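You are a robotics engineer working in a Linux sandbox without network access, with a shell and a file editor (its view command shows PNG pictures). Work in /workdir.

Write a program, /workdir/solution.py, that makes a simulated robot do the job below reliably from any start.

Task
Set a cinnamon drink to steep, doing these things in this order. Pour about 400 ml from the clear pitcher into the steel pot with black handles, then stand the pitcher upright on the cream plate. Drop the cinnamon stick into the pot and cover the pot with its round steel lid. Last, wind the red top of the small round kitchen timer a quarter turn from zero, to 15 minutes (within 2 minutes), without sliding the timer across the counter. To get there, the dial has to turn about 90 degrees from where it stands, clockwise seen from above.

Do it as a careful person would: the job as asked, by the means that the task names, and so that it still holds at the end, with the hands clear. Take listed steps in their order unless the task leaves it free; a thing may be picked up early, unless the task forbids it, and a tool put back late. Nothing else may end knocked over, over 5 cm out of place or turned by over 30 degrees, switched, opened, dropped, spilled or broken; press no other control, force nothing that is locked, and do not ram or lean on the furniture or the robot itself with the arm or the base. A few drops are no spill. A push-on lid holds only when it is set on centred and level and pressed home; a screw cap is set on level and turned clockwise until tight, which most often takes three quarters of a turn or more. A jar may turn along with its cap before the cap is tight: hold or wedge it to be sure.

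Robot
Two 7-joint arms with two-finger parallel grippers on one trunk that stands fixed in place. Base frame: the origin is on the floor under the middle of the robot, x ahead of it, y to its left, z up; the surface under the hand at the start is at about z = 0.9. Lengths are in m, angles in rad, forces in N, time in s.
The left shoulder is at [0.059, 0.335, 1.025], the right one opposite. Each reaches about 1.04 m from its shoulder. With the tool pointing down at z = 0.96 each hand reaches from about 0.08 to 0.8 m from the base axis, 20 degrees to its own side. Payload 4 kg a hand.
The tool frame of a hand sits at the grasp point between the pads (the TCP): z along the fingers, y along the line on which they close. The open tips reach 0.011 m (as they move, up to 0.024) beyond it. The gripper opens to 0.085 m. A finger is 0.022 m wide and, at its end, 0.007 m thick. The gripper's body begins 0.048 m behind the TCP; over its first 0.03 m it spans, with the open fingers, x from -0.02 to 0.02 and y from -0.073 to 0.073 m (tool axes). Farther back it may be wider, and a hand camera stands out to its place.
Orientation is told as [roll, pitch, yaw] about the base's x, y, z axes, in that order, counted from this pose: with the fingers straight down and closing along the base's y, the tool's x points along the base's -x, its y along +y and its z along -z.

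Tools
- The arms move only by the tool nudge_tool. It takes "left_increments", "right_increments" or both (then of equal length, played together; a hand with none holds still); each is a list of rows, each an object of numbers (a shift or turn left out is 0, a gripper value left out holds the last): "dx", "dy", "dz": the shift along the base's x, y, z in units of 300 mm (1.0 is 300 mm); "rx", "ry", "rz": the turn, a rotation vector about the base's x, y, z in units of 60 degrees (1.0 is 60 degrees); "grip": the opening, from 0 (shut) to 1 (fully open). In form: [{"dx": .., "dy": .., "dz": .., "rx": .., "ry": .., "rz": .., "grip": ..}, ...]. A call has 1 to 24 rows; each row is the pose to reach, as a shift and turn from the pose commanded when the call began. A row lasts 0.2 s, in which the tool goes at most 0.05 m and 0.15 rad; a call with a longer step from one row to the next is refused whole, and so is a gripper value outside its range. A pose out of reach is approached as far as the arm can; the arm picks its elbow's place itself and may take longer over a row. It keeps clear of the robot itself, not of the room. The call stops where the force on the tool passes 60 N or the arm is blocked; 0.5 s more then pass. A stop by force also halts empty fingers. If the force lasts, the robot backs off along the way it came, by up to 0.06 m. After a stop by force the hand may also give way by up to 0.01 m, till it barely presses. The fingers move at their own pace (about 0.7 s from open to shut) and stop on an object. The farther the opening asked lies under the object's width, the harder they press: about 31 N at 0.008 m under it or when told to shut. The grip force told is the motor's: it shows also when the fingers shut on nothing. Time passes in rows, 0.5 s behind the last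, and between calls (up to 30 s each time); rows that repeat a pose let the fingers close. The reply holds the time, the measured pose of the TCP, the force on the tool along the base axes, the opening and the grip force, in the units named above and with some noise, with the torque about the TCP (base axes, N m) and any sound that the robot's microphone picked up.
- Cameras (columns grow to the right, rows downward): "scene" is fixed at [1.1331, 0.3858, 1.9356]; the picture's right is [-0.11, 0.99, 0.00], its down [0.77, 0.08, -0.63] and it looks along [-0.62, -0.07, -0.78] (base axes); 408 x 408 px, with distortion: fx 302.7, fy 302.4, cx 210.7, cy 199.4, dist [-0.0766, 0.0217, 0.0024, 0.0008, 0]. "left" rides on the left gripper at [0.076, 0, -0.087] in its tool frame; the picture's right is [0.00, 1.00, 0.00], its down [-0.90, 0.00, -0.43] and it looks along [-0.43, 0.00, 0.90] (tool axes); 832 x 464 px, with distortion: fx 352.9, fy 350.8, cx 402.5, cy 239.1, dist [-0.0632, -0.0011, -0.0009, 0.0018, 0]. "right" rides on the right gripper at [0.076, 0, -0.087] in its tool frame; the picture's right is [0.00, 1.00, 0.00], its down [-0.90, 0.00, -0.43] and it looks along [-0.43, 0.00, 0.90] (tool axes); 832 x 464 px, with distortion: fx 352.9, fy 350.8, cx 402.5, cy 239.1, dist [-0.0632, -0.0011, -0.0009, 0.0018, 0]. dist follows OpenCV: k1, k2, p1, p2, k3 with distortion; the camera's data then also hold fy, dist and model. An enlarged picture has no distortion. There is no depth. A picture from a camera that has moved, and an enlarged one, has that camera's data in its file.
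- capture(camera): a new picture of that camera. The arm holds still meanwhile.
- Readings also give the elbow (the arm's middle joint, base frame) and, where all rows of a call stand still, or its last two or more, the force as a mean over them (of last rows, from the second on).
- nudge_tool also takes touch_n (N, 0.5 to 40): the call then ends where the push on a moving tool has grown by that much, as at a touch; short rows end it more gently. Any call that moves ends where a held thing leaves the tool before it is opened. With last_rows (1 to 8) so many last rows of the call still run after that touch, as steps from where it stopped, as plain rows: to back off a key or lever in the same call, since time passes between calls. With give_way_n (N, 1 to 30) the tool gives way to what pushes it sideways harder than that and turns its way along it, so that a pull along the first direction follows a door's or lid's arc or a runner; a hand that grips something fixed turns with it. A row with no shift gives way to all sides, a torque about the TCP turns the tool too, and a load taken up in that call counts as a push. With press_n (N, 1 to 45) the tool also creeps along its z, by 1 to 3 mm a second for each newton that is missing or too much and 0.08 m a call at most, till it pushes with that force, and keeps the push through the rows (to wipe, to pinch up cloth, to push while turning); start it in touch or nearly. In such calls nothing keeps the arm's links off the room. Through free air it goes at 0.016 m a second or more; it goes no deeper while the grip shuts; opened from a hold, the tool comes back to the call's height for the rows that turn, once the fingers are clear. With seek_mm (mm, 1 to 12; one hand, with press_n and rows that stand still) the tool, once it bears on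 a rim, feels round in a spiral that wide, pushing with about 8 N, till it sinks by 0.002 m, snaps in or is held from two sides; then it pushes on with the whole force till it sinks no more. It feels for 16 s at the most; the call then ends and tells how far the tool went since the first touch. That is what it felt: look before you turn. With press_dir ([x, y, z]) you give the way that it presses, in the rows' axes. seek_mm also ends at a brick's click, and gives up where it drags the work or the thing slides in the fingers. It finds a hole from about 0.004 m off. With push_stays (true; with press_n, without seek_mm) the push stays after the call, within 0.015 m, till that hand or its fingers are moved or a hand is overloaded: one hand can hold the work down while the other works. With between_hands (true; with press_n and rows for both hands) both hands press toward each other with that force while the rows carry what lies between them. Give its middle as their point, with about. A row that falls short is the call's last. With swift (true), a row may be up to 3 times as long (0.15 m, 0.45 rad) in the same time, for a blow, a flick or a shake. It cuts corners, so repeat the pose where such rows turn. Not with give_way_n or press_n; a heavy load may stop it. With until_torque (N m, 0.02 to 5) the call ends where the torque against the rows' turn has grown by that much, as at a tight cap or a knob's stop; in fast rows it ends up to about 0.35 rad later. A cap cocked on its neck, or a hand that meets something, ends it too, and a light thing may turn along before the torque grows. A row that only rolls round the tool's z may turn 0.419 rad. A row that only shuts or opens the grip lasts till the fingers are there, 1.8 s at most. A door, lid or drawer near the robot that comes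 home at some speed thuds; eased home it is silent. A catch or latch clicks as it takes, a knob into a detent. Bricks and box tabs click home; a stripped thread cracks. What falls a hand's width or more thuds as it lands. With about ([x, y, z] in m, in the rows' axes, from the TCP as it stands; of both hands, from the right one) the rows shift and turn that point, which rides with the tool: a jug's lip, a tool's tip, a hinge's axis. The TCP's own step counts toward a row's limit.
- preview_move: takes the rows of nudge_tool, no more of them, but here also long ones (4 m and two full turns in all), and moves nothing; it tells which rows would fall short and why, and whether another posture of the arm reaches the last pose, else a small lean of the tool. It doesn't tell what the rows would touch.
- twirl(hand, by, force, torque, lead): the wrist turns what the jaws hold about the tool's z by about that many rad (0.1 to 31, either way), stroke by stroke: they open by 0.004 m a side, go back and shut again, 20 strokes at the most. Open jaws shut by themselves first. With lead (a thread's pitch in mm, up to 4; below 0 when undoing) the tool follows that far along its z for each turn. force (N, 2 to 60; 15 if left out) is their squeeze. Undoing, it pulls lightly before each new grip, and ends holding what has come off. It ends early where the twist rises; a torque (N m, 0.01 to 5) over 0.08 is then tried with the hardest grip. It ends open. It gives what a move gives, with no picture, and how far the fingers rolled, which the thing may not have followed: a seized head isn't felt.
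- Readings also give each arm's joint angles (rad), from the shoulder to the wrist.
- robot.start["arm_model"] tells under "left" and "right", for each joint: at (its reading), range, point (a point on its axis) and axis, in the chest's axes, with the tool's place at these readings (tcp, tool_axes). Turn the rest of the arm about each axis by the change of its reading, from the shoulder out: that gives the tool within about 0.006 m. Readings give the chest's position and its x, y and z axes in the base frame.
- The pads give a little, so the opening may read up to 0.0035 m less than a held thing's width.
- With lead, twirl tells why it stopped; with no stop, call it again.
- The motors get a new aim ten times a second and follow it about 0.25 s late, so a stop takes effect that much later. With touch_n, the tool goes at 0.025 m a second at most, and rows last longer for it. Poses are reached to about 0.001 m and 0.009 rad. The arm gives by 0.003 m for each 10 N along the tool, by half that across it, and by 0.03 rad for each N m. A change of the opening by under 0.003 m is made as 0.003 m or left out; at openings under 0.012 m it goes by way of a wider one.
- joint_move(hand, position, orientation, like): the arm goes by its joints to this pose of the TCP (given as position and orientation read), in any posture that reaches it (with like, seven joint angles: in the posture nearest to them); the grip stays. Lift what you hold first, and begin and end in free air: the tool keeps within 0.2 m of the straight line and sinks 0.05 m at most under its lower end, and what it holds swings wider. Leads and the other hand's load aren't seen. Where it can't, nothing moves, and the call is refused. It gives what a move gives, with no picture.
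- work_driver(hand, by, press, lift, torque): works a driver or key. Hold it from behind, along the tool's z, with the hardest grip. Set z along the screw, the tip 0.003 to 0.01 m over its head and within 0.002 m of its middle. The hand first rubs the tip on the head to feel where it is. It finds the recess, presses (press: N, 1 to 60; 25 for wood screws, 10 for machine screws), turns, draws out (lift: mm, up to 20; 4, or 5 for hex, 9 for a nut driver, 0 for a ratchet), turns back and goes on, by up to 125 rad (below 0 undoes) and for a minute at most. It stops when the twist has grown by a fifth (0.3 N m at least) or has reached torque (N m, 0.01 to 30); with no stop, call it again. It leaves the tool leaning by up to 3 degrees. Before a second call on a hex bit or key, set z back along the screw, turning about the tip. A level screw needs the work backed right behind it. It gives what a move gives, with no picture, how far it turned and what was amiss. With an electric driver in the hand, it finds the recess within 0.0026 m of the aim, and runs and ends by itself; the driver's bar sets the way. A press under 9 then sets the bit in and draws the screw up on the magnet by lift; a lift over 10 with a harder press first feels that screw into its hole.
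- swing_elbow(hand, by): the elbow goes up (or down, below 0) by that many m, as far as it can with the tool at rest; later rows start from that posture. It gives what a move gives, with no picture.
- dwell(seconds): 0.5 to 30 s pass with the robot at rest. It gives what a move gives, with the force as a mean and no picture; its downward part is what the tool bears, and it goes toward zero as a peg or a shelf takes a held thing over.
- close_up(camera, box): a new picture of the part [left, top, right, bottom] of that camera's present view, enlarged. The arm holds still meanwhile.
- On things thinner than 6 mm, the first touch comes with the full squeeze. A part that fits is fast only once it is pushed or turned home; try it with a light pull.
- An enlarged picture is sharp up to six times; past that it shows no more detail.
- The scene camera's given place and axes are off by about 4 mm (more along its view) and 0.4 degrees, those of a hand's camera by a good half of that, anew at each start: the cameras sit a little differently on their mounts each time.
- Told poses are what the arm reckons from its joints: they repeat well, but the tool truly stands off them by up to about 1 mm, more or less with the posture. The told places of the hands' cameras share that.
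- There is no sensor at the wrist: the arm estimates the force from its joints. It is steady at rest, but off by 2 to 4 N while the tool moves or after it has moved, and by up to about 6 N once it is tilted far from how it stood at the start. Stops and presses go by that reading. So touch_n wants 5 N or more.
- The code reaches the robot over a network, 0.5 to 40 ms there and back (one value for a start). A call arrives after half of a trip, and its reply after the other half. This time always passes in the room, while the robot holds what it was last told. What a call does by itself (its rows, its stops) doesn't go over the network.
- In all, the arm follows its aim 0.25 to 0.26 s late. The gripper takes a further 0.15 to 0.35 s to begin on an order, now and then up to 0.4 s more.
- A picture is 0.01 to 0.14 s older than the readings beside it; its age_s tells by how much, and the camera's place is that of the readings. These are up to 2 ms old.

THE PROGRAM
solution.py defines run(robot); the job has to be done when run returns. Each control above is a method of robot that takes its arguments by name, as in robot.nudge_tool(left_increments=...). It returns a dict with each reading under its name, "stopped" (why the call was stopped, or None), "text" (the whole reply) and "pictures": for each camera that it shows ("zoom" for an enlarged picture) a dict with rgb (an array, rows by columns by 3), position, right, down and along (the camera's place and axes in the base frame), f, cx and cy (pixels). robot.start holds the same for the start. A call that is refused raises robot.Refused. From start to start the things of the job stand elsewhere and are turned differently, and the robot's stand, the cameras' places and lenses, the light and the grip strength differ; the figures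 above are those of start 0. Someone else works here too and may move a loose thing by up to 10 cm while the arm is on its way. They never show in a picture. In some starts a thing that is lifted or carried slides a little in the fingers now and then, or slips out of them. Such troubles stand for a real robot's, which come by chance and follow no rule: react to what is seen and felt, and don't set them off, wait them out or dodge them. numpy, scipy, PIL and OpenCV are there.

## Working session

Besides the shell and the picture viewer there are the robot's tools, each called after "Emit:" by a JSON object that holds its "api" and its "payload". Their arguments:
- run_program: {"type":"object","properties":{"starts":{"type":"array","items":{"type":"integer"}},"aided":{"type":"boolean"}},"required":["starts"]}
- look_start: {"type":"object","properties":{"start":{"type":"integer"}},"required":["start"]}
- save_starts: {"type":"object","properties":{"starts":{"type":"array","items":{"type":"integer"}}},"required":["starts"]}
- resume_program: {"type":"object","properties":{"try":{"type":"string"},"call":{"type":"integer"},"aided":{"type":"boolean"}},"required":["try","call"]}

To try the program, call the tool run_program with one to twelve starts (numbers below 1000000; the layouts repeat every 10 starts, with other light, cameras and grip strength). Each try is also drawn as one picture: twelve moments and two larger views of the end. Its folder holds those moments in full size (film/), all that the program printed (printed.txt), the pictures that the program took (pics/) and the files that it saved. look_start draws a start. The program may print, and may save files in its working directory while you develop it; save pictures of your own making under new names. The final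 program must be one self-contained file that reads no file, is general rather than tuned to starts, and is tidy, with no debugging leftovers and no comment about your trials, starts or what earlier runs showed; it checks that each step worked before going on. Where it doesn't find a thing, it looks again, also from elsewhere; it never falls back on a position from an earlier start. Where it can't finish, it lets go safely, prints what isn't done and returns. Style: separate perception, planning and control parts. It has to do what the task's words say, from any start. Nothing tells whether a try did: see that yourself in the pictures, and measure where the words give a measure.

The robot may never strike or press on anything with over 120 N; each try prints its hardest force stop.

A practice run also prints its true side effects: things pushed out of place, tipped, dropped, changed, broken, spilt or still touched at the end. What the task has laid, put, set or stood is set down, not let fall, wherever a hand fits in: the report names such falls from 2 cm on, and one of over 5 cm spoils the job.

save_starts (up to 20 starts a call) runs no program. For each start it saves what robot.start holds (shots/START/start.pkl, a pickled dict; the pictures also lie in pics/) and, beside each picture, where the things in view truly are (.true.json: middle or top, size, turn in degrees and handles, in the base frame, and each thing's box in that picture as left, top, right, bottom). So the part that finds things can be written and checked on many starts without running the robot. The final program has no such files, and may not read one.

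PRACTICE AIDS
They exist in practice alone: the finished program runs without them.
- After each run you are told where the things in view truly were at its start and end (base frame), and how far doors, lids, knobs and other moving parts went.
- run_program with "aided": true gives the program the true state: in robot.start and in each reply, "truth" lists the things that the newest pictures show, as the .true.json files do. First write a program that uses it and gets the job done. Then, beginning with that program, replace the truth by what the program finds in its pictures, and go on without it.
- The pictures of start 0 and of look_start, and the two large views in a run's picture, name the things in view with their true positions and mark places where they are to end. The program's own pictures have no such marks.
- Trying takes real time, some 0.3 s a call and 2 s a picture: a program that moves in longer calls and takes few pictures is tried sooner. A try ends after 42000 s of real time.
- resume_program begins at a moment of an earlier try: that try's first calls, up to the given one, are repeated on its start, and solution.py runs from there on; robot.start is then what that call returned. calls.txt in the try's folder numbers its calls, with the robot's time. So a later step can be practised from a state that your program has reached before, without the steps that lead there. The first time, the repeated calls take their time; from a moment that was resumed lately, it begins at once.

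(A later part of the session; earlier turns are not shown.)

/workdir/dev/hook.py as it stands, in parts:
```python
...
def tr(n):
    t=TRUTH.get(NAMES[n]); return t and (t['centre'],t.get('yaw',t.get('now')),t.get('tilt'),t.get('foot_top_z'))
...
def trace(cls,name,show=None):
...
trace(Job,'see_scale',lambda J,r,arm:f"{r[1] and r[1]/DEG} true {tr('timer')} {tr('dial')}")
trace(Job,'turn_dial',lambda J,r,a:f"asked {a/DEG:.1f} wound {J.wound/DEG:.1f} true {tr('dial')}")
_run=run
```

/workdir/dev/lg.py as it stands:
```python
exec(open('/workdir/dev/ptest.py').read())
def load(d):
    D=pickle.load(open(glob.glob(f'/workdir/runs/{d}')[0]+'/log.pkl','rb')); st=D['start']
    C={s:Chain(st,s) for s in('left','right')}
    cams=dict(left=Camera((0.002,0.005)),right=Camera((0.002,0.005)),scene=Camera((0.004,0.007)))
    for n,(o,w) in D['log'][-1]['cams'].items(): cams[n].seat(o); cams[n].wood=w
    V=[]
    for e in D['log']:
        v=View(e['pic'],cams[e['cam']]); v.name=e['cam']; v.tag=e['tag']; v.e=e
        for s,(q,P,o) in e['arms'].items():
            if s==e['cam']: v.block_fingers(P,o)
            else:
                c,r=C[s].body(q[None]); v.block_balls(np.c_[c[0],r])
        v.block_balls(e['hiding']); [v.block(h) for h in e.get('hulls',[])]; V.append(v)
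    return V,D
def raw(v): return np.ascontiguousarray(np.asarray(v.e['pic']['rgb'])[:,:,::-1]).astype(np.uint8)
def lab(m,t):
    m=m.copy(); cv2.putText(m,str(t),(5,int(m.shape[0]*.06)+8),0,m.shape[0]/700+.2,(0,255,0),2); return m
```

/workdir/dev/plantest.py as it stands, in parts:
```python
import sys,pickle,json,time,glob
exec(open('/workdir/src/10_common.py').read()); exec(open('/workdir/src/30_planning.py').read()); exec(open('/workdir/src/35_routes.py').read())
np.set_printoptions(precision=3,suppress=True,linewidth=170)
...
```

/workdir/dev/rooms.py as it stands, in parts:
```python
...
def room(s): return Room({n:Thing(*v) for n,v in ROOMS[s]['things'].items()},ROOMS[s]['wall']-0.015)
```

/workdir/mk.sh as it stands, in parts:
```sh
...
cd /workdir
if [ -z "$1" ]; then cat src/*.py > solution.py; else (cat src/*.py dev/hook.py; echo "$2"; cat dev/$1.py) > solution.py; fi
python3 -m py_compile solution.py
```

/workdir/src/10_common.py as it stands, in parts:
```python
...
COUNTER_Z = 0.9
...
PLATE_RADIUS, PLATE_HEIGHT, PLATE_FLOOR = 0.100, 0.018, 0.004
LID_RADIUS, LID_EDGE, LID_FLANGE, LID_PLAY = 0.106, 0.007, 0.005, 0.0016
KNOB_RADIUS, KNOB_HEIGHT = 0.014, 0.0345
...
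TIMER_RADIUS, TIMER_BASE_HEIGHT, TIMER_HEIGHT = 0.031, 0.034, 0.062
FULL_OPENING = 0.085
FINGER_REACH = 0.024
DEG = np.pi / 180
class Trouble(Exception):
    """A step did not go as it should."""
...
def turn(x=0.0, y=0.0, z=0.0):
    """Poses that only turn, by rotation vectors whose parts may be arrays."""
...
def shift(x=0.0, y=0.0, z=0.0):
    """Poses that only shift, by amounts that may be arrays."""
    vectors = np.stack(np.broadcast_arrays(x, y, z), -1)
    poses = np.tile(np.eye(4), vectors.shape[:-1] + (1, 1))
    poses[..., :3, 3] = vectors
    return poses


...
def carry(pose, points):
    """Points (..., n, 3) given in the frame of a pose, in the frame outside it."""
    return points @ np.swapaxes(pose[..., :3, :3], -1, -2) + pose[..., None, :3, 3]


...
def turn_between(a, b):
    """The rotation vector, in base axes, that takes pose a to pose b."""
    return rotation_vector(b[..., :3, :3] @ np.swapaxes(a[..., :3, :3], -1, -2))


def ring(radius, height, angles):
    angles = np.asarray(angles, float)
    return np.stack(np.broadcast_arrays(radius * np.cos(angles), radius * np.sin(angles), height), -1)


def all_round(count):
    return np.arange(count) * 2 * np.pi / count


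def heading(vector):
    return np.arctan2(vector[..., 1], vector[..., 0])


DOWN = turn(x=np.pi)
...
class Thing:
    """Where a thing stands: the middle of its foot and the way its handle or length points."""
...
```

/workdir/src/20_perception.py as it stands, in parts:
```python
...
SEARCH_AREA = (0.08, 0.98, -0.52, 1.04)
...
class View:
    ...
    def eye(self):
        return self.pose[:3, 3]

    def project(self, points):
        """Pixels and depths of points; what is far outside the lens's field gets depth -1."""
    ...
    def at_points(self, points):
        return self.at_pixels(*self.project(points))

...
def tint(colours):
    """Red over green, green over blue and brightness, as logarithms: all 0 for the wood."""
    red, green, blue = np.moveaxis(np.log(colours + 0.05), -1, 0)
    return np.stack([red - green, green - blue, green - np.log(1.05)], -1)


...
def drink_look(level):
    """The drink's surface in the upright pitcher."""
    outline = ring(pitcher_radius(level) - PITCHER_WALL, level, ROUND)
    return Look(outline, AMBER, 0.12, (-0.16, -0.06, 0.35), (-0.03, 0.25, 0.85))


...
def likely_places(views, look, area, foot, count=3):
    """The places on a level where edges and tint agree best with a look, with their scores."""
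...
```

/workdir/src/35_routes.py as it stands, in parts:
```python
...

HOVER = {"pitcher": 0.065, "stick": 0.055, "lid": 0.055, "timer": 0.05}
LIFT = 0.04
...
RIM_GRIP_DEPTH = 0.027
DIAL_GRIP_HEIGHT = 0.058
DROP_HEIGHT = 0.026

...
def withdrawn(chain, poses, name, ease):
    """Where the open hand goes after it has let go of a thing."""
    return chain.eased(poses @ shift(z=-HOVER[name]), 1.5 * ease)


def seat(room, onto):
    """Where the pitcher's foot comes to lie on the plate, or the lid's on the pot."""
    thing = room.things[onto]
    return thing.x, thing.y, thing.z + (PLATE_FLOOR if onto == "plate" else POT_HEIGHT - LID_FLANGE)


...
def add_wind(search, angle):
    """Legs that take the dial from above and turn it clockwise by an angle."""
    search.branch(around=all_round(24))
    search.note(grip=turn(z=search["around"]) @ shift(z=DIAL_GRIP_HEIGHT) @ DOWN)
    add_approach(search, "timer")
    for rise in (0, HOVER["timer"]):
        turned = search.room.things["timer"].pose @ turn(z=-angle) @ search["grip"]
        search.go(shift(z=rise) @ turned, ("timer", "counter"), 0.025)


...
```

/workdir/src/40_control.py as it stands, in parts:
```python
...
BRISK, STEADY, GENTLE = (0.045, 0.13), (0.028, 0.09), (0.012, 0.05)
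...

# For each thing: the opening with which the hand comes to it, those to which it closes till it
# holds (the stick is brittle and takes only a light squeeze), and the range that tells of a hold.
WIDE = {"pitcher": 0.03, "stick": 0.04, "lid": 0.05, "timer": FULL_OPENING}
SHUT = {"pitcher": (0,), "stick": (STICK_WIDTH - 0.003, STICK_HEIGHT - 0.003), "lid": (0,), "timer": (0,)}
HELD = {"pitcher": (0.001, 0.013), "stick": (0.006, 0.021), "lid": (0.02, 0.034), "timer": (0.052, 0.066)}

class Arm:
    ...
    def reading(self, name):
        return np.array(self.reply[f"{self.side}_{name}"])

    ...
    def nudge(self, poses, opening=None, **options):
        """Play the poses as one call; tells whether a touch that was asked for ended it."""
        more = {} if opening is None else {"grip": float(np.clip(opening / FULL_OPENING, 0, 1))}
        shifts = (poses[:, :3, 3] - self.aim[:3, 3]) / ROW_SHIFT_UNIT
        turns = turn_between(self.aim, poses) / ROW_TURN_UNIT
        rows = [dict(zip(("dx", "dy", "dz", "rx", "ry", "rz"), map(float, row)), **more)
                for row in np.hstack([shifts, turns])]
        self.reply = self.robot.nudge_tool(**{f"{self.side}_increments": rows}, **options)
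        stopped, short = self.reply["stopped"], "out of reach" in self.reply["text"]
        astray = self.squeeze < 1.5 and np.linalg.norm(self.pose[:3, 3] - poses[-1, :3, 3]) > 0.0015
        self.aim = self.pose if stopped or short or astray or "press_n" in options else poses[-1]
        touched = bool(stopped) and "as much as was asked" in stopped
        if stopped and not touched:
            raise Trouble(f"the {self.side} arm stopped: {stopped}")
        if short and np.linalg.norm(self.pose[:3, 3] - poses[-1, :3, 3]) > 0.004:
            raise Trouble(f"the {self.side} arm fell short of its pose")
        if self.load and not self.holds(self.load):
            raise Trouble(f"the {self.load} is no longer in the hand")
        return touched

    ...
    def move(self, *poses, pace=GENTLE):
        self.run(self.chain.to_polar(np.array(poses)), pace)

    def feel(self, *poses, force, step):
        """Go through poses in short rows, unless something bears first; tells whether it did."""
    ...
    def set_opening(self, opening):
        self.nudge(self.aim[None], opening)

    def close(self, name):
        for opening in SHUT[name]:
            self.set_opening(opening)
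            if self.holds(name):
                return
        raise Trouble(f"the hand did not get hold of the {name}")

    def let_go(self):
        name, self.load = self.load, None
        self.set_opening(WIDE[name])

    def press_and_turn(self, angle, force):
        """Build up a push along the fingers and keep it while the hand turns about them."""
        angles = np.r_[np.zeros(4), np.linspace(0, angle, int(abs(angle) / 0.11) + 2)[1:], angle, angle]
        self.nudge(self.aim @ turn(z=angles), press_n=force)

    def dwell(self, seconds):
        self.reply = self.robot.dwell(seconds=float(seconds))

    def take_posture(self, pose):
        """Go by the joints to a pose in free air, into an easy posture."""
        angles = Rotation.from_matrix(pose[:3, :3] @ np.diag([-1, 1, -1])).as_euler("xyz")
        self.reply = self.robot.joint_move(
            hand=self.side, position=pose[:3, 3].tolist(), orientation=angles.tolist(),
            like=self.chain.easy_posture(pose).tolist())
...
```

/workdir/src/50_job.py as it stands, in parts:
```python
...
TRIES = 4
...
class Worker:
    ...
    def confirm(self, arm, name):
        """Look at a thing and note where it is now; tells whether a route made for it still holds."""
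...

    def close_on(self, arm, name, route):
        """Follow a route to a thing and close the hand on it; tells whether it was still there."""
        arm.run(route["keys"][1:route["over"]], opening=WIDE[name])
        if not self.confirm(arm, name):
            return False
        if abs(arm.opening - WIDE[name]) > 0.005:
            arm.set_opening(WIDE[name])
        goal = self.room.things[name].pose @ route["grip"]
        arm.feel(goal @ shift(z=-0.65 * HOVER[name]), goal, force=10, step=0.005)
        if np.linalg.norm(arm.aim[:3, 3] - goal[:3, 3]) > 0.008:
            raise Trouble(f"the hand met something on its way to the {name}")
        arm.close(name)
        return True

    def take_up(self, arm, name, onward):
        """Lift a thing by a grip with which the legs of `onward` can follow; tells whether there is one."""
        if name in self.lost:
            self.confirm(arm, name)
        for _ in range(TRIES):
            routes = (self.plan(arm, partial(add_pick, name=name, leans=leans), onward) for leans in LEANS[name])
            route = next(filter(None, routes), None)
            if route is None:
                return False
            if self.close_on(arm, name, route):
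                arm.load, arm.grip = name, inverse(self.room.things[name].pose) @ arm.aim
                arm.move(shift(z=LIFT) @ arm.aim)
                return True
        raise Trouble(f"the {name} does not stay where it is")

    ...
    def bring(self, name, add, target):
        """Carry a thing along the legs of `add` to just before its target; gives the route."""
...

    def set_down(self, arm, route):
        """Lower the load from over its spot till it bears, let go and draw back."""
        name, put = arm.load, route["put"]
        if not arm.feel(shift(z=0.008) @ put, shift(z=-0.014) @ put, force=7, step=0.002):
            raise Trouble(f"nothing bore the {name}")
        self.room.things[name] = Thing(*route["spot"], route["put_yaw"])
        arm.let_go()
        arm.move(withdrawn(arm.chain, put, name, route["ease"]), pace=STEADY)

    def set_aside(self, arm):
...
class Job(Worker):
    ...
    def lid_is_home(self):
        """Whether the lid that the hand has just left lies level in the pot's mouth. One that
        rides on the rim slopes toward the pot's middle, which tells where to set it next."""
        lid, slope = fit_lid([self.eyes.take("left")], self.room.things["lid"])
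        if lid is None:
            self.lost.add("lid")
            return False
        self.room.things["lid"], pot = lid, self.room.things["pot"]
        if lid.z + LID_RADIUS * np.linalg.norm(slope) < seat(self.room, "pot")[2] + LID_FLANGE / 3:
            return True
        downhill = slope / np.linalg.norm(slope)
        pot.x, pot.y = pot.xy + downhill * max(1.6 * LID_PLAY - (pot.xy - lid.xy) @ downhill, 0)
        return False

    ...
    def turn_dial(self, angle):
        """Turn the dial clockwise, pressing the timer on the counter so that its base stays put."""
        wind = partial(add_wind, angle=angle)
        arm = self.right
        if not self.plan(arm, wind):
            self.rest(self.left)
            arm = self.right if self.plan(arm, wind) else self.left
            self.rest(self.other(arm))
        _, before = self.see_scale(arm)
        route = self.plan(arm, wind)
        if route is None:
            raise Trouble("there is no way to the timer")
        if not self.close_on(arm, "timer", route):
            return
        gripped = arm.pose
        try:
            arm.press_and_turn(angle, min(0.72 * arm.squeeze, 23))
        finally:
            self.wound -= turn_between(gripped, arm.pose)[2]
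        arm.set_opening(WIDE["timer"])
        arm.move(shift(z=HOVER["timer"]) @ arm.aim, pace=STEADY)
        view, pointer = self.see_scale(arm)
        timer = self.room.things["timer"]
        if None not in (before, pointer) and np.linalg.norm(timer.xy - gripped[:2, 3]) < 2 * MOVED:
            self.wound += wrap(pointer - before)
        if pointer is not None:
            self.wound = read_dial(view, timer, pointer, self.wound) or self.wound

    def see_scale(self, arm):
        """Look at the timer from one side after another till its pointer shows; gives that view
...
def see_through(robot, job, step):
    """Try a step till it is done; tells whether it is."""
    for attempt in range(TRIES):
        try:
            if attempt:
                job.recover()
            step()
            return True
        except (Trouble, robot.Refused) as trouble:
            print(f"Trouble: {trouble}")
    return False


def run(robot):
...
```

```bash
cd /workdir; for s in 25 24 20; do echo == $s; grep -v "confirm\|look_around\|survey\|feel\|!! nudge_tool stopped in row.*asked" runs/023_start$s/log.txt | cut -c1-230; done
```

```text
== 25
  59.0-  77.5 close_on right timer True op 0.0616 gf 42.7 lean 0 ar 15 cost 0.77
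RES grip 0 F 14 0.11 | dial 0.0->30.4 (30.4) base -13 moved [ 2. -2.] tcp [ 2.4 -2.1  0. ] F [ 0.8 -1.8 11.7] T [-0.19  0.3   0.13] G 42.7
RES grip 0.35 F 14 0.11 | dial 30.4->57.9 (27.5) base -15 moved [ 1. -3.] tcp [ 0.5 -2.2  0. ] F [ 1.8 -1.  14.9] T [-0.21  0.21 -0.03] G 42.7
RES grip 0.35 F 14 0.055 | dial 57.9->79.8 (21.9) base -21 moved [-1. -1.] tcp [-0.2 -0.6  0. ] F [ 2.7  0.1 11.8] T [-0.26  0.2  -0.01] G 42.7
RES grip 0.6 F 14 0.11 | dial 79.8->109.7 (29.9) base -13 moved [-2. -2.] tcp [-2.4 -2.3 -0.2] F [-2.2 -0.9 20. ] T [-0.38  0.56 -0.11] G 42.7
RES grip 0.35 F 31 0.11 | dial 109.7->152.0 (42.3) base 0 moved [0. 0.] tcp [-0.2  0.  -0.5] F [ 0.6  1.3 32.4] T [ 0.03 -0.24 -0.01] G 42.7
   !! nudge_tool stopped in row 5 (right hand): the held thing left the tool; the commanded pose is now the measured one []
the right arm stopped: stopped in row 5 (right hand): the held thing left the tool; the commanded pose is now the measured one
RES grip 0.2 F 14 0.11 | dial 193.7->213.4 (19.7) base -23 moved [-0. -2.] tcp [ 0.1 -2.2 -0.1] F [ 0.6 -2.  12. ] T [-0.21  0.37  0.05] G 42.7
RES grip 0 F 14 0.11 | dial 213.4->242.5 (29.1) base -14 moved [ 2. -2.] tcp [ 2.2 -1.9  0. ] F [ 1.1 -0.2 14.5] T [-0.32  0.28 -0.06] G 42.7
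== 24
Traceback (most recent call last):
  File "solution.py", line 1920, in devrun
    try: body(Proxy(robot))
         ~~~~^^^^^^^^^^^^^^
  File "solution.py", line 1960, in body
    wind=partial(add_wind,angle=92*DEG); r=J.plan(A,wind); J.close_on(A,'timer',r); G=A.squeeze; A.set_opening(0.085); P0=A.aim.copy()
                                                           ~~~~~~~~~~^^^^^^^^^^^^^
  File "solution.py", line 1940, in g
    try: r=f(self,*a,**k)
           ~^^^^^^^^^^^^^
  File "solution.py", line 1595, in close_on
    arm.run(route["keys"][1:route["over"]], opening=WIDE[name])
            ~~~~~^^^^^^^^
TypeError: 'NoneType' object is not subscriptable
== 20
  59.7-  78.1 close_on right timer True op 0.0616 gf 21.9 lean 0 ar 45 cost 0.76
RES grip 0 F 14 0.11 | dial 0.1->35.3 (35.2) base -8 moved [ 1. -0.] tcp [ 1.7 -0.1 -0.7] F [ 1.1 -2.5 15.2] T [0.21 0.12 0.04] G 21.9
RES grip 0.35 F 14 0.11 | dial 35.3->74.5 (39.2) base -3 moved [ 1. -1.] tcp [ 0.2  0.5 -0.7] F [ 0.1 -1.4 15.3] T [ 0.33 -0.3   0.11] G 21.9
RES grip 0.35 F 14 0.055 | dial 74.5->113.8 (39.3) base -3 moved [-1.  0.] tcp [-0.4  0.3 -0.4] F [ 1.9 -1.7 13.2] T [0.2  0.08 0.29] G 21.9
RES grip 0.6 F 14 0.11 | dial 113.8->149.5 (35.7) base -6 moved [-1. -1.] tcp [-1.6 -0.5 -0.7] F [ 1.7 -1.6 13.9] T [0.1  0.02 0.22] G 21.9
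RES grip 0.35 F 16 0.11 | dial 149.5->187.9 (38.4) base -2 moved [0. 0.] tcp [-0.5 -0.3 -2. ] F [ 1.3 -1.4 15.1] T [0.18 0.06 0.23] G 21.9
   !! nudge_tool stopped in row 4 (right hand): the held thing left the tool; the commanded pose is now the measured one []
the right arm stopped: stopped in row 4 (right hand): the held thing left the tool; the commanded pose is now the measured one
RES grip 0.2 F 14 0.11 | dial 227.3->261.5 (34.2) base -8 moved [0. 0.] tcp [ 0.1  0.1 -0.7] F [-1.   1.5 15.3] T [-0.11 -0.07  0.13] G 21.9
RES grip 0 F 14 0.11 | dial 261.5->295.6 (34.1) base -7 moved [2. 0.] tcp [ 1.6  0.5 -0.7] F [-1.3 -0.5 13.1] T [ 0.22 -0.33  0.2 ] G 21.9
```

```bash
cd /workdir
python3 - <<'E'
def sub(f,a,b):
    s=open(f).read(); assert s.count(a)==1,(f,a,s.count(a)); open(f,'w').write(s.replace(a,b))
p='src/40_control.py'
sub(p,'"lid": 0.05, "timer": FULL_OPENING}','"lid": 0.05, "timer": 0.034}')
sub(p,', "lid": (0,), "timer": (0,)}',', "lid": (0,)}')
sub(p,', "timer": (0.052, 0.066)}','}')
sub(p,'''HELD = {''','''HELD = {''')
s=open(p).read()
a=s.index('    def press_and_turn'); b=s.index('    def dwell')
s=s[:a]+'''    def press_and_turn(self, angle, force):
        """Build up a push straight down and keep it while the hand turns clockwise; then let up.
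        The arm gives outward under the push, so it is driven somewhat inward."""
        way = ring(-OUTWARD_GIVE, -1, heading(self.aim[:2, 3] - self.chain.shoulder[:2]))
        angles = np.r_[np.zeros(7), np.linspace(0, angle, min(int(abs(angle) / 0.11), 14) + 2)[1:], angle]
        self.nudge(self.aim @ turn(z=angles), press_n=force, press_dir=way.tolist())
        self.nudge(shift(*np.outer(-way, [0.005, 0.012, 0.02, 0.03, 0.04])) @ self.aim, self.opening + 0.006)

    def seek(self, reach, force):
        """Push down and feel round in a spiral till the load sinks into its seat."""
        self.nudge(np.array([self.aim] * 3), press_n=force, press_dir=[0, 0, -1], seek_mm=1000 * reach)

'''+s[b:]
s=s.replace('''        if stopped and not touched:''','''        if stopped and not touched and "seek_mm" not in options:''')
s=s.replace('''# For each thing: the opening''','''# How far the tool gives away from the shoulder for each unit that it gives upward.
OUTWARD_GIVE = 0.35

# For each thing: the opening''')
open(p,'w').write(s)
p='src/35_routes.py'
sub(p,'DIAL_GRIP_HEIGHT = 0.058\n','')
sub(p,'''"""Legs that take the dial from above and turn it clockwise by an angle."""''','''"""Legs that set the fingertips on the dial's top and turn it clockwise by an angle."""''')
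sub(p,'shift(z=DIAL_GRIP_HEIGHT) @ DOWN','shift(z=TIMER_HEIGHT + FINGER_REACH) @ DOWN')
sub(p,'"lid": 0.055, "timer": 0.05}','"lid": 0.055, "timer": 0.035}')
p='src/50_job.py'
s=open(p).read()
a=s.index('    def close_on'); b=s.index('    def take_up')
s=s[:a]+'''    def come_to(self, arm, name, route):
        """Follow a route till the hand hovers over a thing; tells whether that is still there."""
        arm.run(route["keys"][1:route["over"]], opening=WIDE[name])
        if not self.confirm(arm, name):
            return False
        if abs(arm.opening - WIDE[name]) > 0.005:
            arm.set_opening(WIDE[name])
        return True

    def close_on(self, arm, name, grip):
        goal = self.room.things[name].pose @ grip
        arm.feel(goal @ shift(z=-0.65 * HOVER[name]), goal, force=10, step=0.005)
        if np.linalg.norm(arm.aim[:3, 3] - goal[:3, 3]) > 0.008:
            raise Trouble(f"the hand met something on its way to the {name}")
        arm.close(name)

'''+s[b:]
open(p,'w').write(s)
sub(p,'''            if self.close_on(arm, name, route):
''','''            if self.come_to(arm, name, route):
                self.close_on(arm, name, route["grip"])
''')
sub(p,'def set_down(self, arm, route):','def set_down(self, arm, route, seek=False):')
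sub(p,'''        self.room.things[name] = Thing(*route["spot"], route["put_yaw"])
        arm.let_go()
        arm.move(withdrawn(arm.chain, put, name, route["ease"]), pace=STEADY)
''','''        if seek:
            arm.seek(0.006, 9)
        drift = shift(*(arm.aim - put)[:2, 3])
        self.room.things[name] = Thing(*route["spot"] + drift[:3, 3], route["put_yaw"])
        arm.let_go()
        arm.move(withdrawn(arm.chain, drift @ put, name, route["ease"]), pace=STEADY)
''')
sub(p,'''        for _ in range(TRIES):
            self.set_down(self.left, self.bring("lid", partial(add_put, onto="pot"), "pot"))
''','''        for attempt in range(TRIES):
            self.set_down(self.left, self.bring("lid", partial(add_put, onto="pot"), "pot"), seek=attempt > 0)
''')
sub(p,'1.6 * LID_PLAY','2 * LID_PLAY')
sub('src/10_common.py','0.005, 0.0016','0.005, 0.0015')
s=open(p).read()
a=s.index('        if not self.close_on(arm, "timer", route):'); b=s.index('        view, pointer = self.see_scale(arm)\n        timer')
s=s[:a]+'''        if not self.come_to(arm, "timer", route):
            return
        top = self.room.things["timer"].pose @ route["grip"]
        if not arm.feel(shift(z=0.015) @ top, shift(z=-0.012) @ top, force=6, step=0.003):
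            raise Trouble("the fingers did not meet the dial")
        try:
            arm.press_and_turn(angle, 30)
        finally:
            self.wound -= turn_between(top, arm.pose)[2]
'''+s[b:]
s=s.replace('timer.xy - gripped[:2, 3]','timer.xy - top[:2, 3]')
s=s.replace('"""Turn the dial clockwise, pressing the timer on the counter so that its base stays put."""','"""Turn the dial clockwise with the fingertips, pressing so that the timer\'s base stays put."""')
open(p,'w').write(s)
s=open('dev/hook.py').read()
import re
s=re.sub(r"trace\(Worker,'close_on'.*\n","""trace(Worker,'come_to',lambda J,r,arm,n,ro:f"{r} lean {ro.get('lean',0)/DEG:.0f} ar {ro['around']/DEG:.0f} side {ro.get('side')} cost {ro['cost']:.2f}")
trace(Worker,'close_on',lambda J,r,arm,n,g:f"op {arm.opening} gf {arm.reading('grip_force')} F {arm.reading('contact_force')}")
trace(Arm,'seek')
""",s)
s=s.replace("""true {tr('dial')}")\n_run""","""true {tr('dial')} {tr('timer')}")\n_run""")
open('dev/hook.py','w').write(s)
E
./mk.sh; grep -n "" runs/021_start28/calls.txt | sed -n 36,50p | cut -c1-400; ls runs/021_start28 runs/021_start28/film
```

```text
36:36 84.2 s nudge_tool
37:37 86.4 s nudge_tool
38:38 86.5 s capture
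39:39 86.5 s capture
40:40 86.6 s close_up
41:41 86.7 s capture
42:42 86.7 s close_up
43:43 90.2 s nudge_tool
44:44 90.2 s capture
45:45 90.2 s capture
46:46 90.3 s close_up
47:47 90.4 s capture
48:48 90.4 s close_up
49:49 93.8 s nudge_tool
50:50 95.2 s nudge_tool
runs/021_start28:
calls.txt
film
film.png
log.pkl
log.txt
pics
printed.txt
solution.py

runs/021_start28/film:
00_0s.png
01_25s.png
02_47s.png
03_76s.png
04_87s.png
05_102s.png
06_118s.png
07_133s.png
08_160s.png
09_184s.png
10_209s.png
11_244s.png
```

```bash
cd /workdir; cat > /tmp/a.py <<'E'
import sys; sys.path.insert(0,'dev')
from lg import *
V,D=load('021_start21'); V=V[:12]
print([(v.name,v.tag) for v in V]); print(V[0].e['truth'].get('plastic pitcher'))
for l in np.arange(0.05,0.19,0.01):
    print(round(l,2),[(round(float(s),2),np.round(t.xy,3)) for s,t in likely_places(V,drink_look(l),SEARCH_AREA,COUNTER_Z,2)])
ims=[]
for v in V:
    m=raw(v); p,d=v.project(np.array([[0.251,0.295,1.02]]))
    if d[0]>0: cv2.circle(m,tuple(p[0].astype(int)),8,(0,0,255),2)
    ims.append(lab(cv2.resize(m,(520,290)),v.name))
while len(ims)%3: ims.append(ims[0]*0)
cv2.imwrite('/tmp/a.png',np.vstack([np.hstack(ims[i:i+3]) for i in range(0,len(ims),3)]))
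E
python3 /tmp/a.py
```

```text
[('left', 'start'), ('right', 'start'), ('right', 'look_around '), ('right', 'look_around '), ('right', 'look_around '), ('right', 'look_around '), ('left', 'look_around '), ('left', 'look_around '), ('left', 'look_around '), ('left', 'look_around '), ('left', 'look_around '), ('scene', 'look_around ')]
{'name': 'plastic pitcher', 'centre': [0.255, 0.314, 1.0], 'size': [0.147, 0.11, 0.2], 'yaw': 78.0, 'tilt': 0, 'foot_top_z': [0.9, 1.1], 'clock': 0.0}
0.05 [(0.07, array([ 0.704, -0.12 ])), (0.05, array([ 0.34 , -0.224]))]
0.06 [(0.06, array([ 0.692, -0.128])), (0.06, array([ 0.648, -0.24 ]))]
0.07 [(0.07, array([ 0.688, -0.132])), (0.05, array([ 0.688, -0.096]))]
0.08 [(0.06, array([ 0.324, -0.184])), (0.05, array([ 0.684, -0.092]))]
0.09 [(0.05, array([ 0.676, -0.068])), (0.05, array([ 0.32 , -0.184]))]
0.1 [(0.05, array([ 0.324, -0.172])), (0.05, array([ 0.672, -0.068]))]
0.11 [(0.04, array([ 0.328, -0.176])), (0.04, array([ 0.348, -0.208]))]
0.12 [(0.04, array([ 0.344, -0.196])), (0.03, array([ 0.664, -0.216]))]
0.13 [(0.04, array([ 0.656, -0.212])), (0.03, array([ 0.304, -0.124]))]
0.14 [(0.03, array([ 0.648, -0.212])), (0.03, array([ 0.356, -0.176]))]
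0.15 [(0.02, array([ 0.648, -0.116])), (0.02, array([ 0.632, -0.172]))]
0.16 [(0.03, array([ 0.316, -0.104])), (0.02, array([ 0.484, -0.328]))]
0.17 [(0.03, array([ 0.32 , -0.104])), (0.02, array([ 0.516, -0.056]))]
0.18 [(0.02, array([ 0.588, -0.3  ])), (0.02, array([ 0.556, -0.048]))]
0.19 [(0.03, array([ 0.56, -0.06])), (0.02, array([ 0.588, -0.3  ]))]
```

View /tmp/a.png

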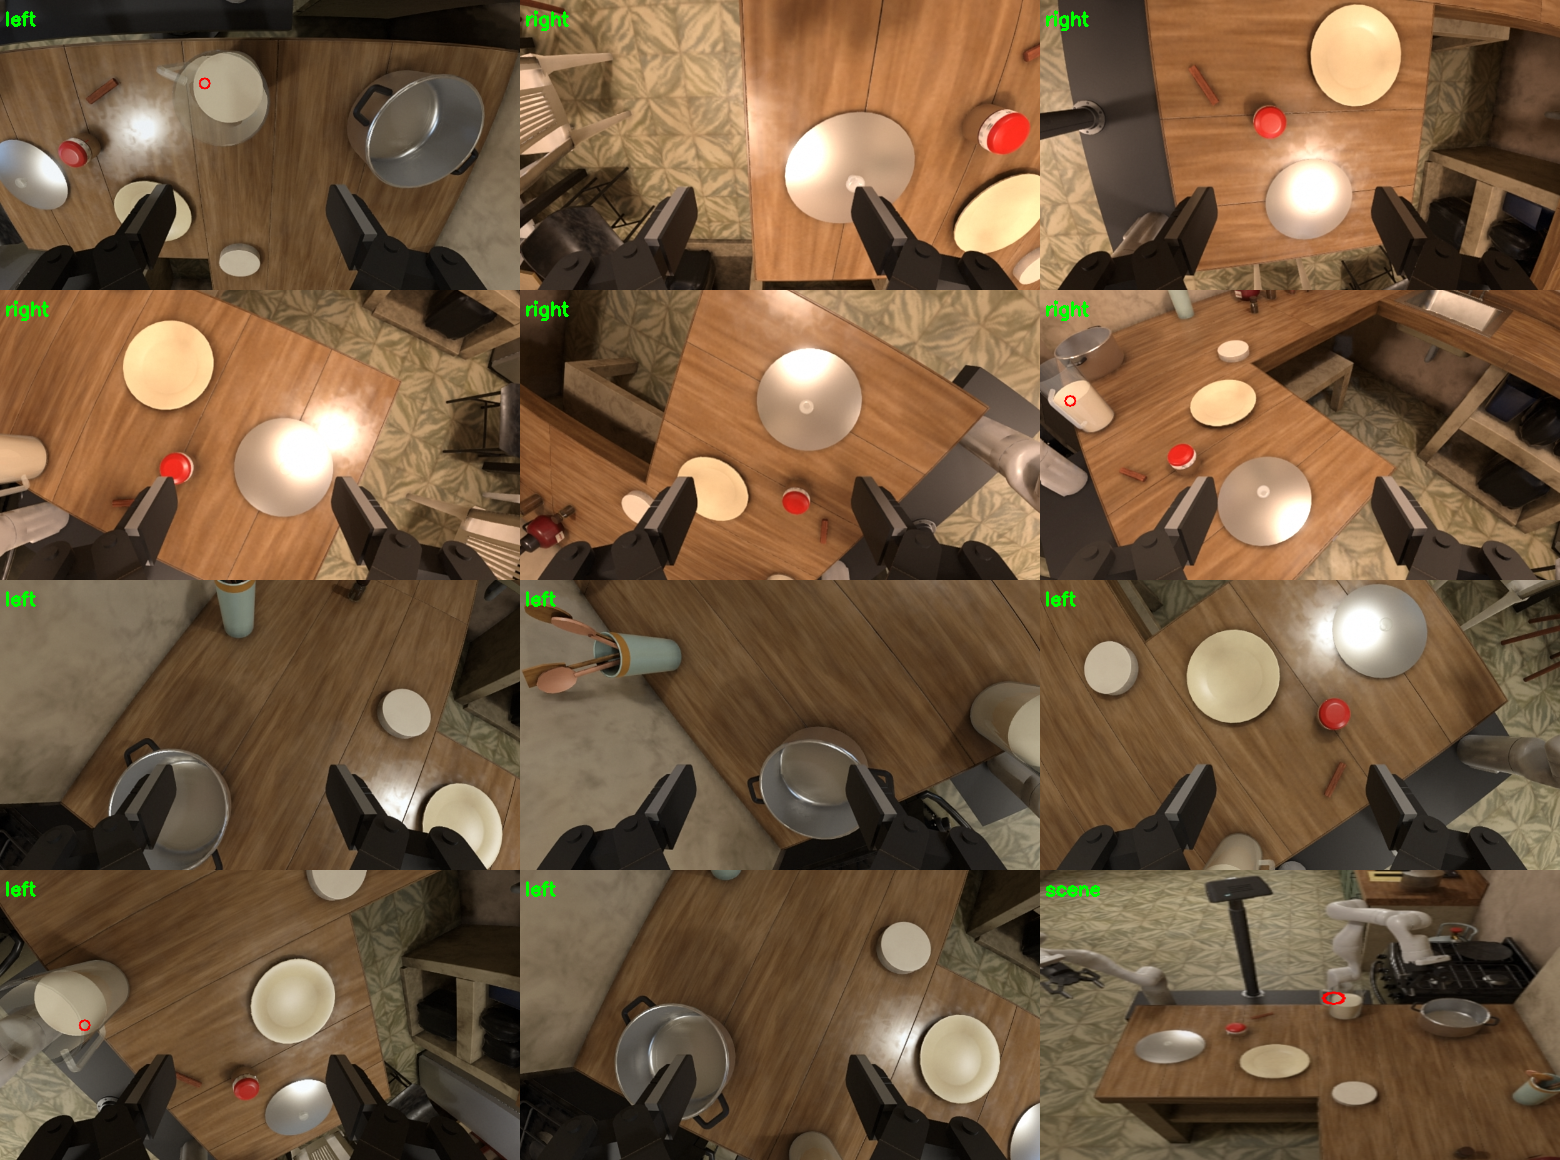

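```bash
cd /workdir; ls shots | tr '\n' ' '; ls shots/1 shots/1/pics; grep -n "" runs/021_start28/calls.txt | sed -n 33,37p; python3 - <<'E'
import pickle
D=pickle.load(open('runs/021_start21/log.pkl','rb')); print(sum(r[2] for r in D['real']))
D=pickle.load(open('runs/021_start28/log.pkl','rb')); print(sum(r[2] for r in D['real']),[r for r in D['real'] if 75<r[1]<100])
E
```

```text
0 1 10 11 12 14 15 16 17 18 19 2 4 5 6 7 8 9 shots/1:
pics
start.pkl

shots/1/pics:
000_left.json
000_left.png
000_left.true.json
000_right.json
000_right.png
000_right.true.json
000_scene.json
000_scene.png
000_scene.true.json
33:33 79.8 s nudge_tool
34:34 81.1 s nudge_tool
35:35 83.0 s nudge_tool
36:36 84.2 s nudge_tool
37:37 86.4 s nudge_tool
609.6Traceback (most recent call last):
  File "<stdin>", line 3, in <module>
TypeError: '<' not supported between instances of 'int' and 'NoneType'
```

Emit:
{"api": "save_starts", "payload": {"starts": [21,31,41,51,61,71,81,91,37,47,57,67,30,40,32,42,34,35,38,39]}}

```text
shots/21: start.pkl, pics/000_scene.true.json, pics/000_right.true.json, pics/000_left.true.json
shots/31: start.pkl, pics/000_scene.true.json, pics/000_right.true.json, pics/000_left.true.json
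shots/41: start.pkl, pics/000_scene.true.json, pics/000_right.true.json, pics/000_left.true.json
shots/51: start.pkl, pics/000_scene.true.json, pics/000_right.true.json, pics/000_left.true.json
shots/61: start.pkl, pics/000_scene.true.json, pics/000_right.true.json, pics/000_left.true.json
shots/71: start.pkl, pics/000_scene.true.json, pics/000_right.true.json, pics/000_left.true.json
shots/81: start.pkl, pics/000_scene.true.json, pics/000_right.true.json, pics/000_left.true.json
shots/91: start.pkl, pics/000_scene.true.json, pics/000_right.true.json, pics/000_left.true.json
shots/37: start.pkl, pics/000_scene.true.json, pics/000_right.true.json, pics/000_left.true.json
shots/47: start.pkl, pics/000_scene.true.json, pics/000_right.true.json, pics/000_left.true.json
start 57: the simulator could not run this start; take another
shots/67: start.pkl, pics/000_scene.true.json, pics/000_right.true.json, pics/000_left.true.json
shots/30: start.pkl, pics/000_scene.true.json, pics/000_right.true.json, pics/000_left.true.json
shots/40: start.pkl, pics/000_scene.true.json, pics/000_right.true.json, pics/000_left.true.json
shots/32: start.pkl, pics/000_scene.true.json, pics/000_right.true.json, pics/000_left.true.json
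shots/42: start.pkl, pics/000_scene.true.json, pics/000_right.true.json, pics/000_left.true.json
shots/34: start.pkl, pics/000_scene.true.json, pics/000_right.true.json, pics/000_left.true.json
shots/35: start.pkl, pics/000_scene.true.json, pics/000_right.true.json, pics/000_left.true.json
shots/38: start.pkl, pics/000_scene.true.json, pics/000_right.true.json, pics/000_left.true.json
shots/39: start.pkl, pics/000_scene.true.json, pics/000_right.true.json, pics/000_left.true.json
```

```bash
cd /workdir; cat > /tmp/a.py <<'E'
import json,glob,cv2,numpy as np,os
ims=[]
for s in sorted(map(int,os.listdir('shots')),key=lambda s:(s%10,s)):
    if not os.path.exists(f'shots/{s}/pics/000_scene.true.json'): continue
    T=json.load(open(f'shots/{s}/pics/000_scene.true.json')); T=T if isinstance(T,list) else T.get('things',T)
    t=[t for t in T if t['name']=='plastic pitcher'][0]; b=t['box']; m=cv2.imread(f'shots/{s}/pics/000_scene.png')
    cx,cy=(b[0]+b[2])//2,(b[1]+b[3])//2; m=cv2.resize(m[int(cy)-36:int(cy)+36,int(cx)-30:int(cx)+30],(150,180),interpolation=cv2.INTER_CUBIC)
    cv2.putText(m,str(s),(3,18),0,.6,(0,255,0),2); ims.append(m); print(s,t['centre'],t['yaw'],end=' | ')
while len(ims)%10: ims.append(ims[0]*0)
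cv2.imwrite('/tmp/a.png',np.vstack([np.hstack(ims[i:i+10]) for i in range(0,len(ims),10)]))
E
python3 /tmp/a.py
```

```text
0 [0.318, 0.234, 1.0] 180.0 | 10 [0.318, 0.234, 1.0] 180.0 | 30 [0.318, 0.234, 1.0] 180.0 | 40 [0.318, 0.234, 1.0] 180.0 | 1 [0.252, 0.313, 1.0] 75.0 | 11 [0.255, 0.312, 1.0] 78.0 | 21 [0.255, 0.314, 1.0] 78.0 | 31 [0.253, 0.314, 1.0] 75.0 | 41 [0.252, 0.313, 1.0] 75.0 | 51 [0.252, 0.313, 1.0] 75.0 | 61 [0.252, 0.313, 1.0] 76.0 | 71 [0.255, 0.312, 1.0] 79.0 | 81 [0.252, 0.313, 1.0] 75.0 | 91 [0.253, 0.313, 1.0] 75.0 | 2 [0.403, 0.119, 1.0] -119.0 | 12 [0.403, 0.119, 1.0] -119.0 | 32 [0.403, 0.119, 1.0] -119.0 | 42 [0.403, 0.119, 1.0] -119.0 | 4 [0.419, 0.339, 1.0] -137.0 | 14 [0.419, 0.339, 1.0] -137.0 | 34 [0.419, 0.339, 1.0] -137.0 | 5 [0.485, 0.336, 1.0] -91.0 | 15 [0.485, 0.336, 1.0] -91.0 | 35 [0.485, 0.336, 1.0] -91.0 | 6 [0.349, 0.115, 1.0] -2.0 | 16 [0.349, 0.115, 1.0] -2.0 | 7 [0.328, 0.309, 1.0] -160.0 | 17 [0.329, 0.312, 1.0] -166.0 | 37 [0.328, 0.306, 1.0] -155.0 | 47 [0.328, 0.309, 1.0] -160.0 | 67 [0.329, 0.314, 1.0] -159.0 | 8 [0.319, 0.21, 1.0] -81.0 | 18 [0.319, 0.211, 1.0] -81.0 | 38 [0.319, 0.21, 1.0] -81.0 | 9 [0.413, 0.39, 1.0] -86.0 | 19 [0.413, 0.39, 1.0] -86.0 | 39 [0.413, 0.39, 1.0] -86.0 | 
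```

View /tmp/a.png

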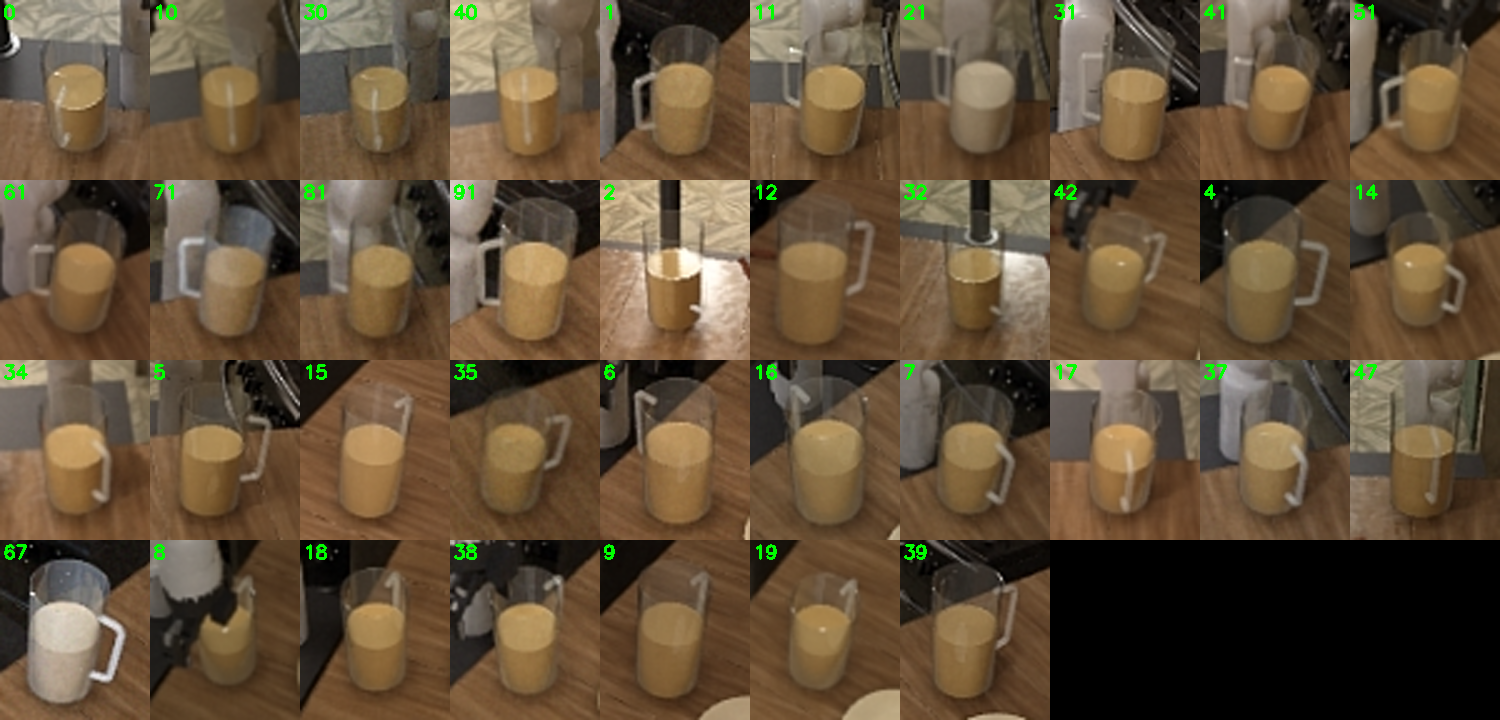

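```bash
cd /workdir; ls runs | grep 016; cat > /tmp/a.py <<'E'
import sys; sys.path.insert(0,'dev')
from lg import *
V,D=load('021_start21'); V=V[:12]
P=np.array([0.255,0.314])+carry(turn(z=78*DEG),np.array([[.0195,-.002,0]]))[0,:2]; print(P)
for v in V:
    for nm,pts in (('top',np.array([[[*P,1.02]]])+ring(0.025,0,all_round(12))[None]),('side',np.array([[[*P,0.95]]])+ring(0.05,0,heading(v.eye[:2]-P)+np.linspace(-.6,.6,12))[None])):
        c,s=v.at_points(pts)
        if s.sum()>3: print(v.name,nm,np.round(np.median(c[s],0),2),np.round(np.median(tint(c[s]),0),2))
ims=[]
for d in sorted(glob.glob('runs/016_*'))[:9]:
    V,D=load(os.path.basename(d)); print(d,[(v.tag,v.name) for v in V][-14:]) if not ims else 0
    row=[v for v in V if v.name=='scene'][-7:]
    ims.append(np.hstack([lab(cv2.resize(raw(v),(150,130)),v.tag) for v in row]))
cv2.imwrite('/tmp/a.png',np.vstack(ims))
E
sed -i 's/^import sys;/import sys,os;/' /tmp/a.py; python3 /tmp/a.py
```

```text
016_start106
016_start116
016_start126
016_start136
016_start26
016_start36
016_start46
016_start56
016_start66
016_start76
016_start86
016_start96
[0.261 0.333]
left top [1.68 2.12 2.86] [-0.23 -0.29  0.73]
left side [0.74 0.86 1.05] [-0.14 -0.19 -0.15]
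right side [1.39 1.68 2.12] [-0.18 -0.23  0.5 ]
right top [1.61 2.13 2.89] [-0.27 -0.3   0.73]
right side [1.42 1.75 2.36] [-0.21 -0.29  0.54]
left top [1.66 2.11 2.81] [-0.23 -0.28  0.72]
left side [0.84 0.95 1.1 ] [-0.12 -0.14 -0.05]
left top [1.63 2.06 2.74] [-0.23 -0.28  0.7 ]
left side [0.96 1.13 1.39] [-0.15 -0.2   0.12]
scene top [1.68 2.16 2.95] [-0.24 -0.31  0.75]
scene side [1.25 1.48 1.88] [-0.17 -0.23  0.38]
runs/016_start106 [('back', 'right'), ('back', 'scene'), ('back', 'left'), ('plate', 'right'), ('plate', 'scene'), ('plate', 'left'), ('clear', 'right'), ('clear', 'scene'), ('clear', 'left'), ('clear', 'scene'), ('clear', 'right'), ('spill', 'left'), ('spill', 'scene'), ('spill', 'right')]Traceback (most recent call last):
  File "/tmp/a.py", line 14, in <module>
    cv2.imwrite('/tmp/a.png',np.vstack(ims))
                             ~~~~~~~~~^^^^^
    return _nx.concatenate(arrs, 0, dtype=dtype, casting=casting)
           ~~~~~~~~~~~~~~~^^^^^^^^^^^^^^^^^^^^^^^^^^^^^^^^^^^^^^^
ValueError: all the input array dimensions except for the concatenation axis must match exactly, but along dimension 1, the array at index 0 has size 1050 and the array at index 1 has size 150
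```

View /tmp/a.png

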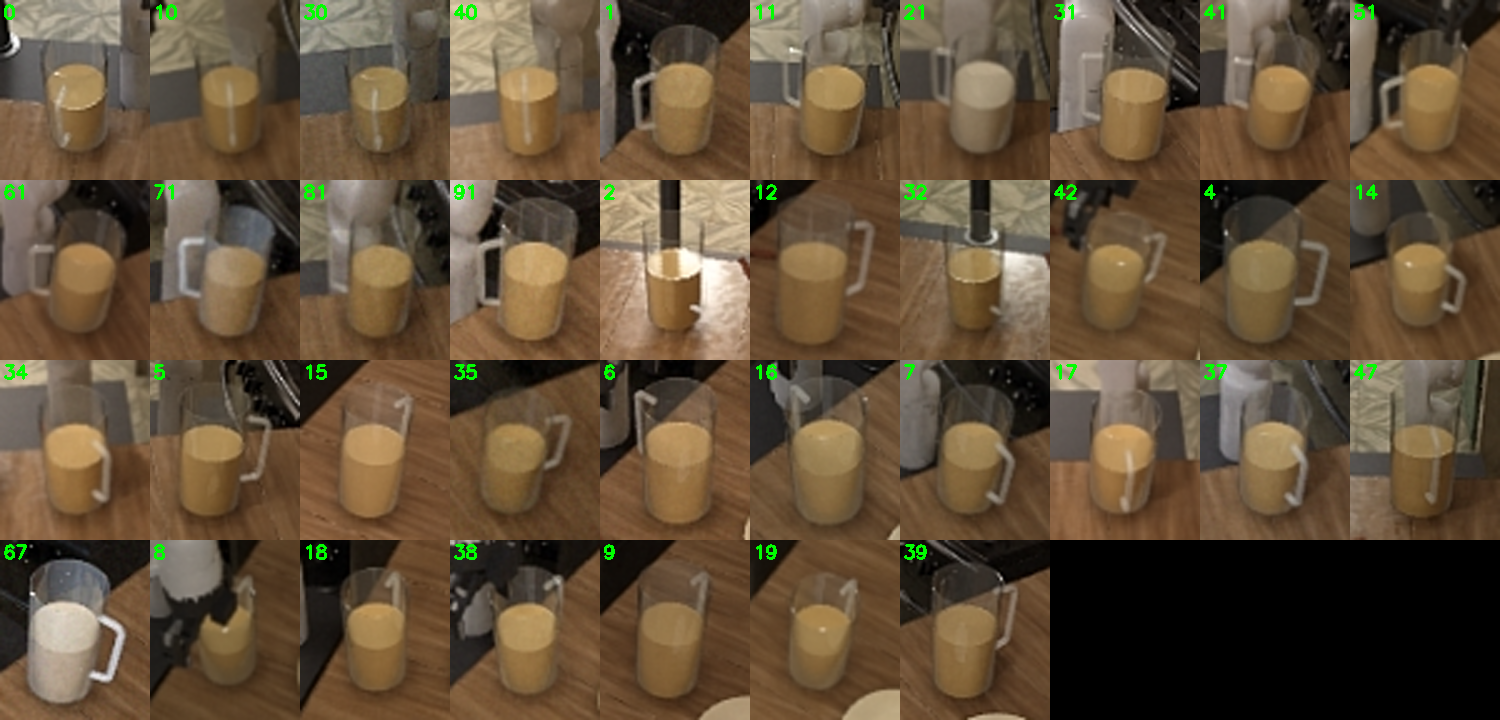

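```bash
cd /workdir; cat > /tmp/a.py <<'E'
import sys,os; sys.path.insert(0,'dev')
from lg import *
ims=[]
for d in sorted(glob.glob('runs/016_*')):
    V,D=load(os.path.basename(d))
    if len(V)<25: continue
    row=[v for v in V if v.tag in('back','plate','clear') and v.name!='left'][:6]
    r=[lab(cv2.resize(raw(v),(200,150)),'%s %.0f'%(v.tag,v.e.get('clock',0))) for v in row]
    ims.append(np.hstack(r+[r[0]*0]*(6-len(r))))
cv2.imwrite('/tmp/a.png',np.vstack(ims))
E
python3 /tmp/a.py
```

```text
(no output)
```

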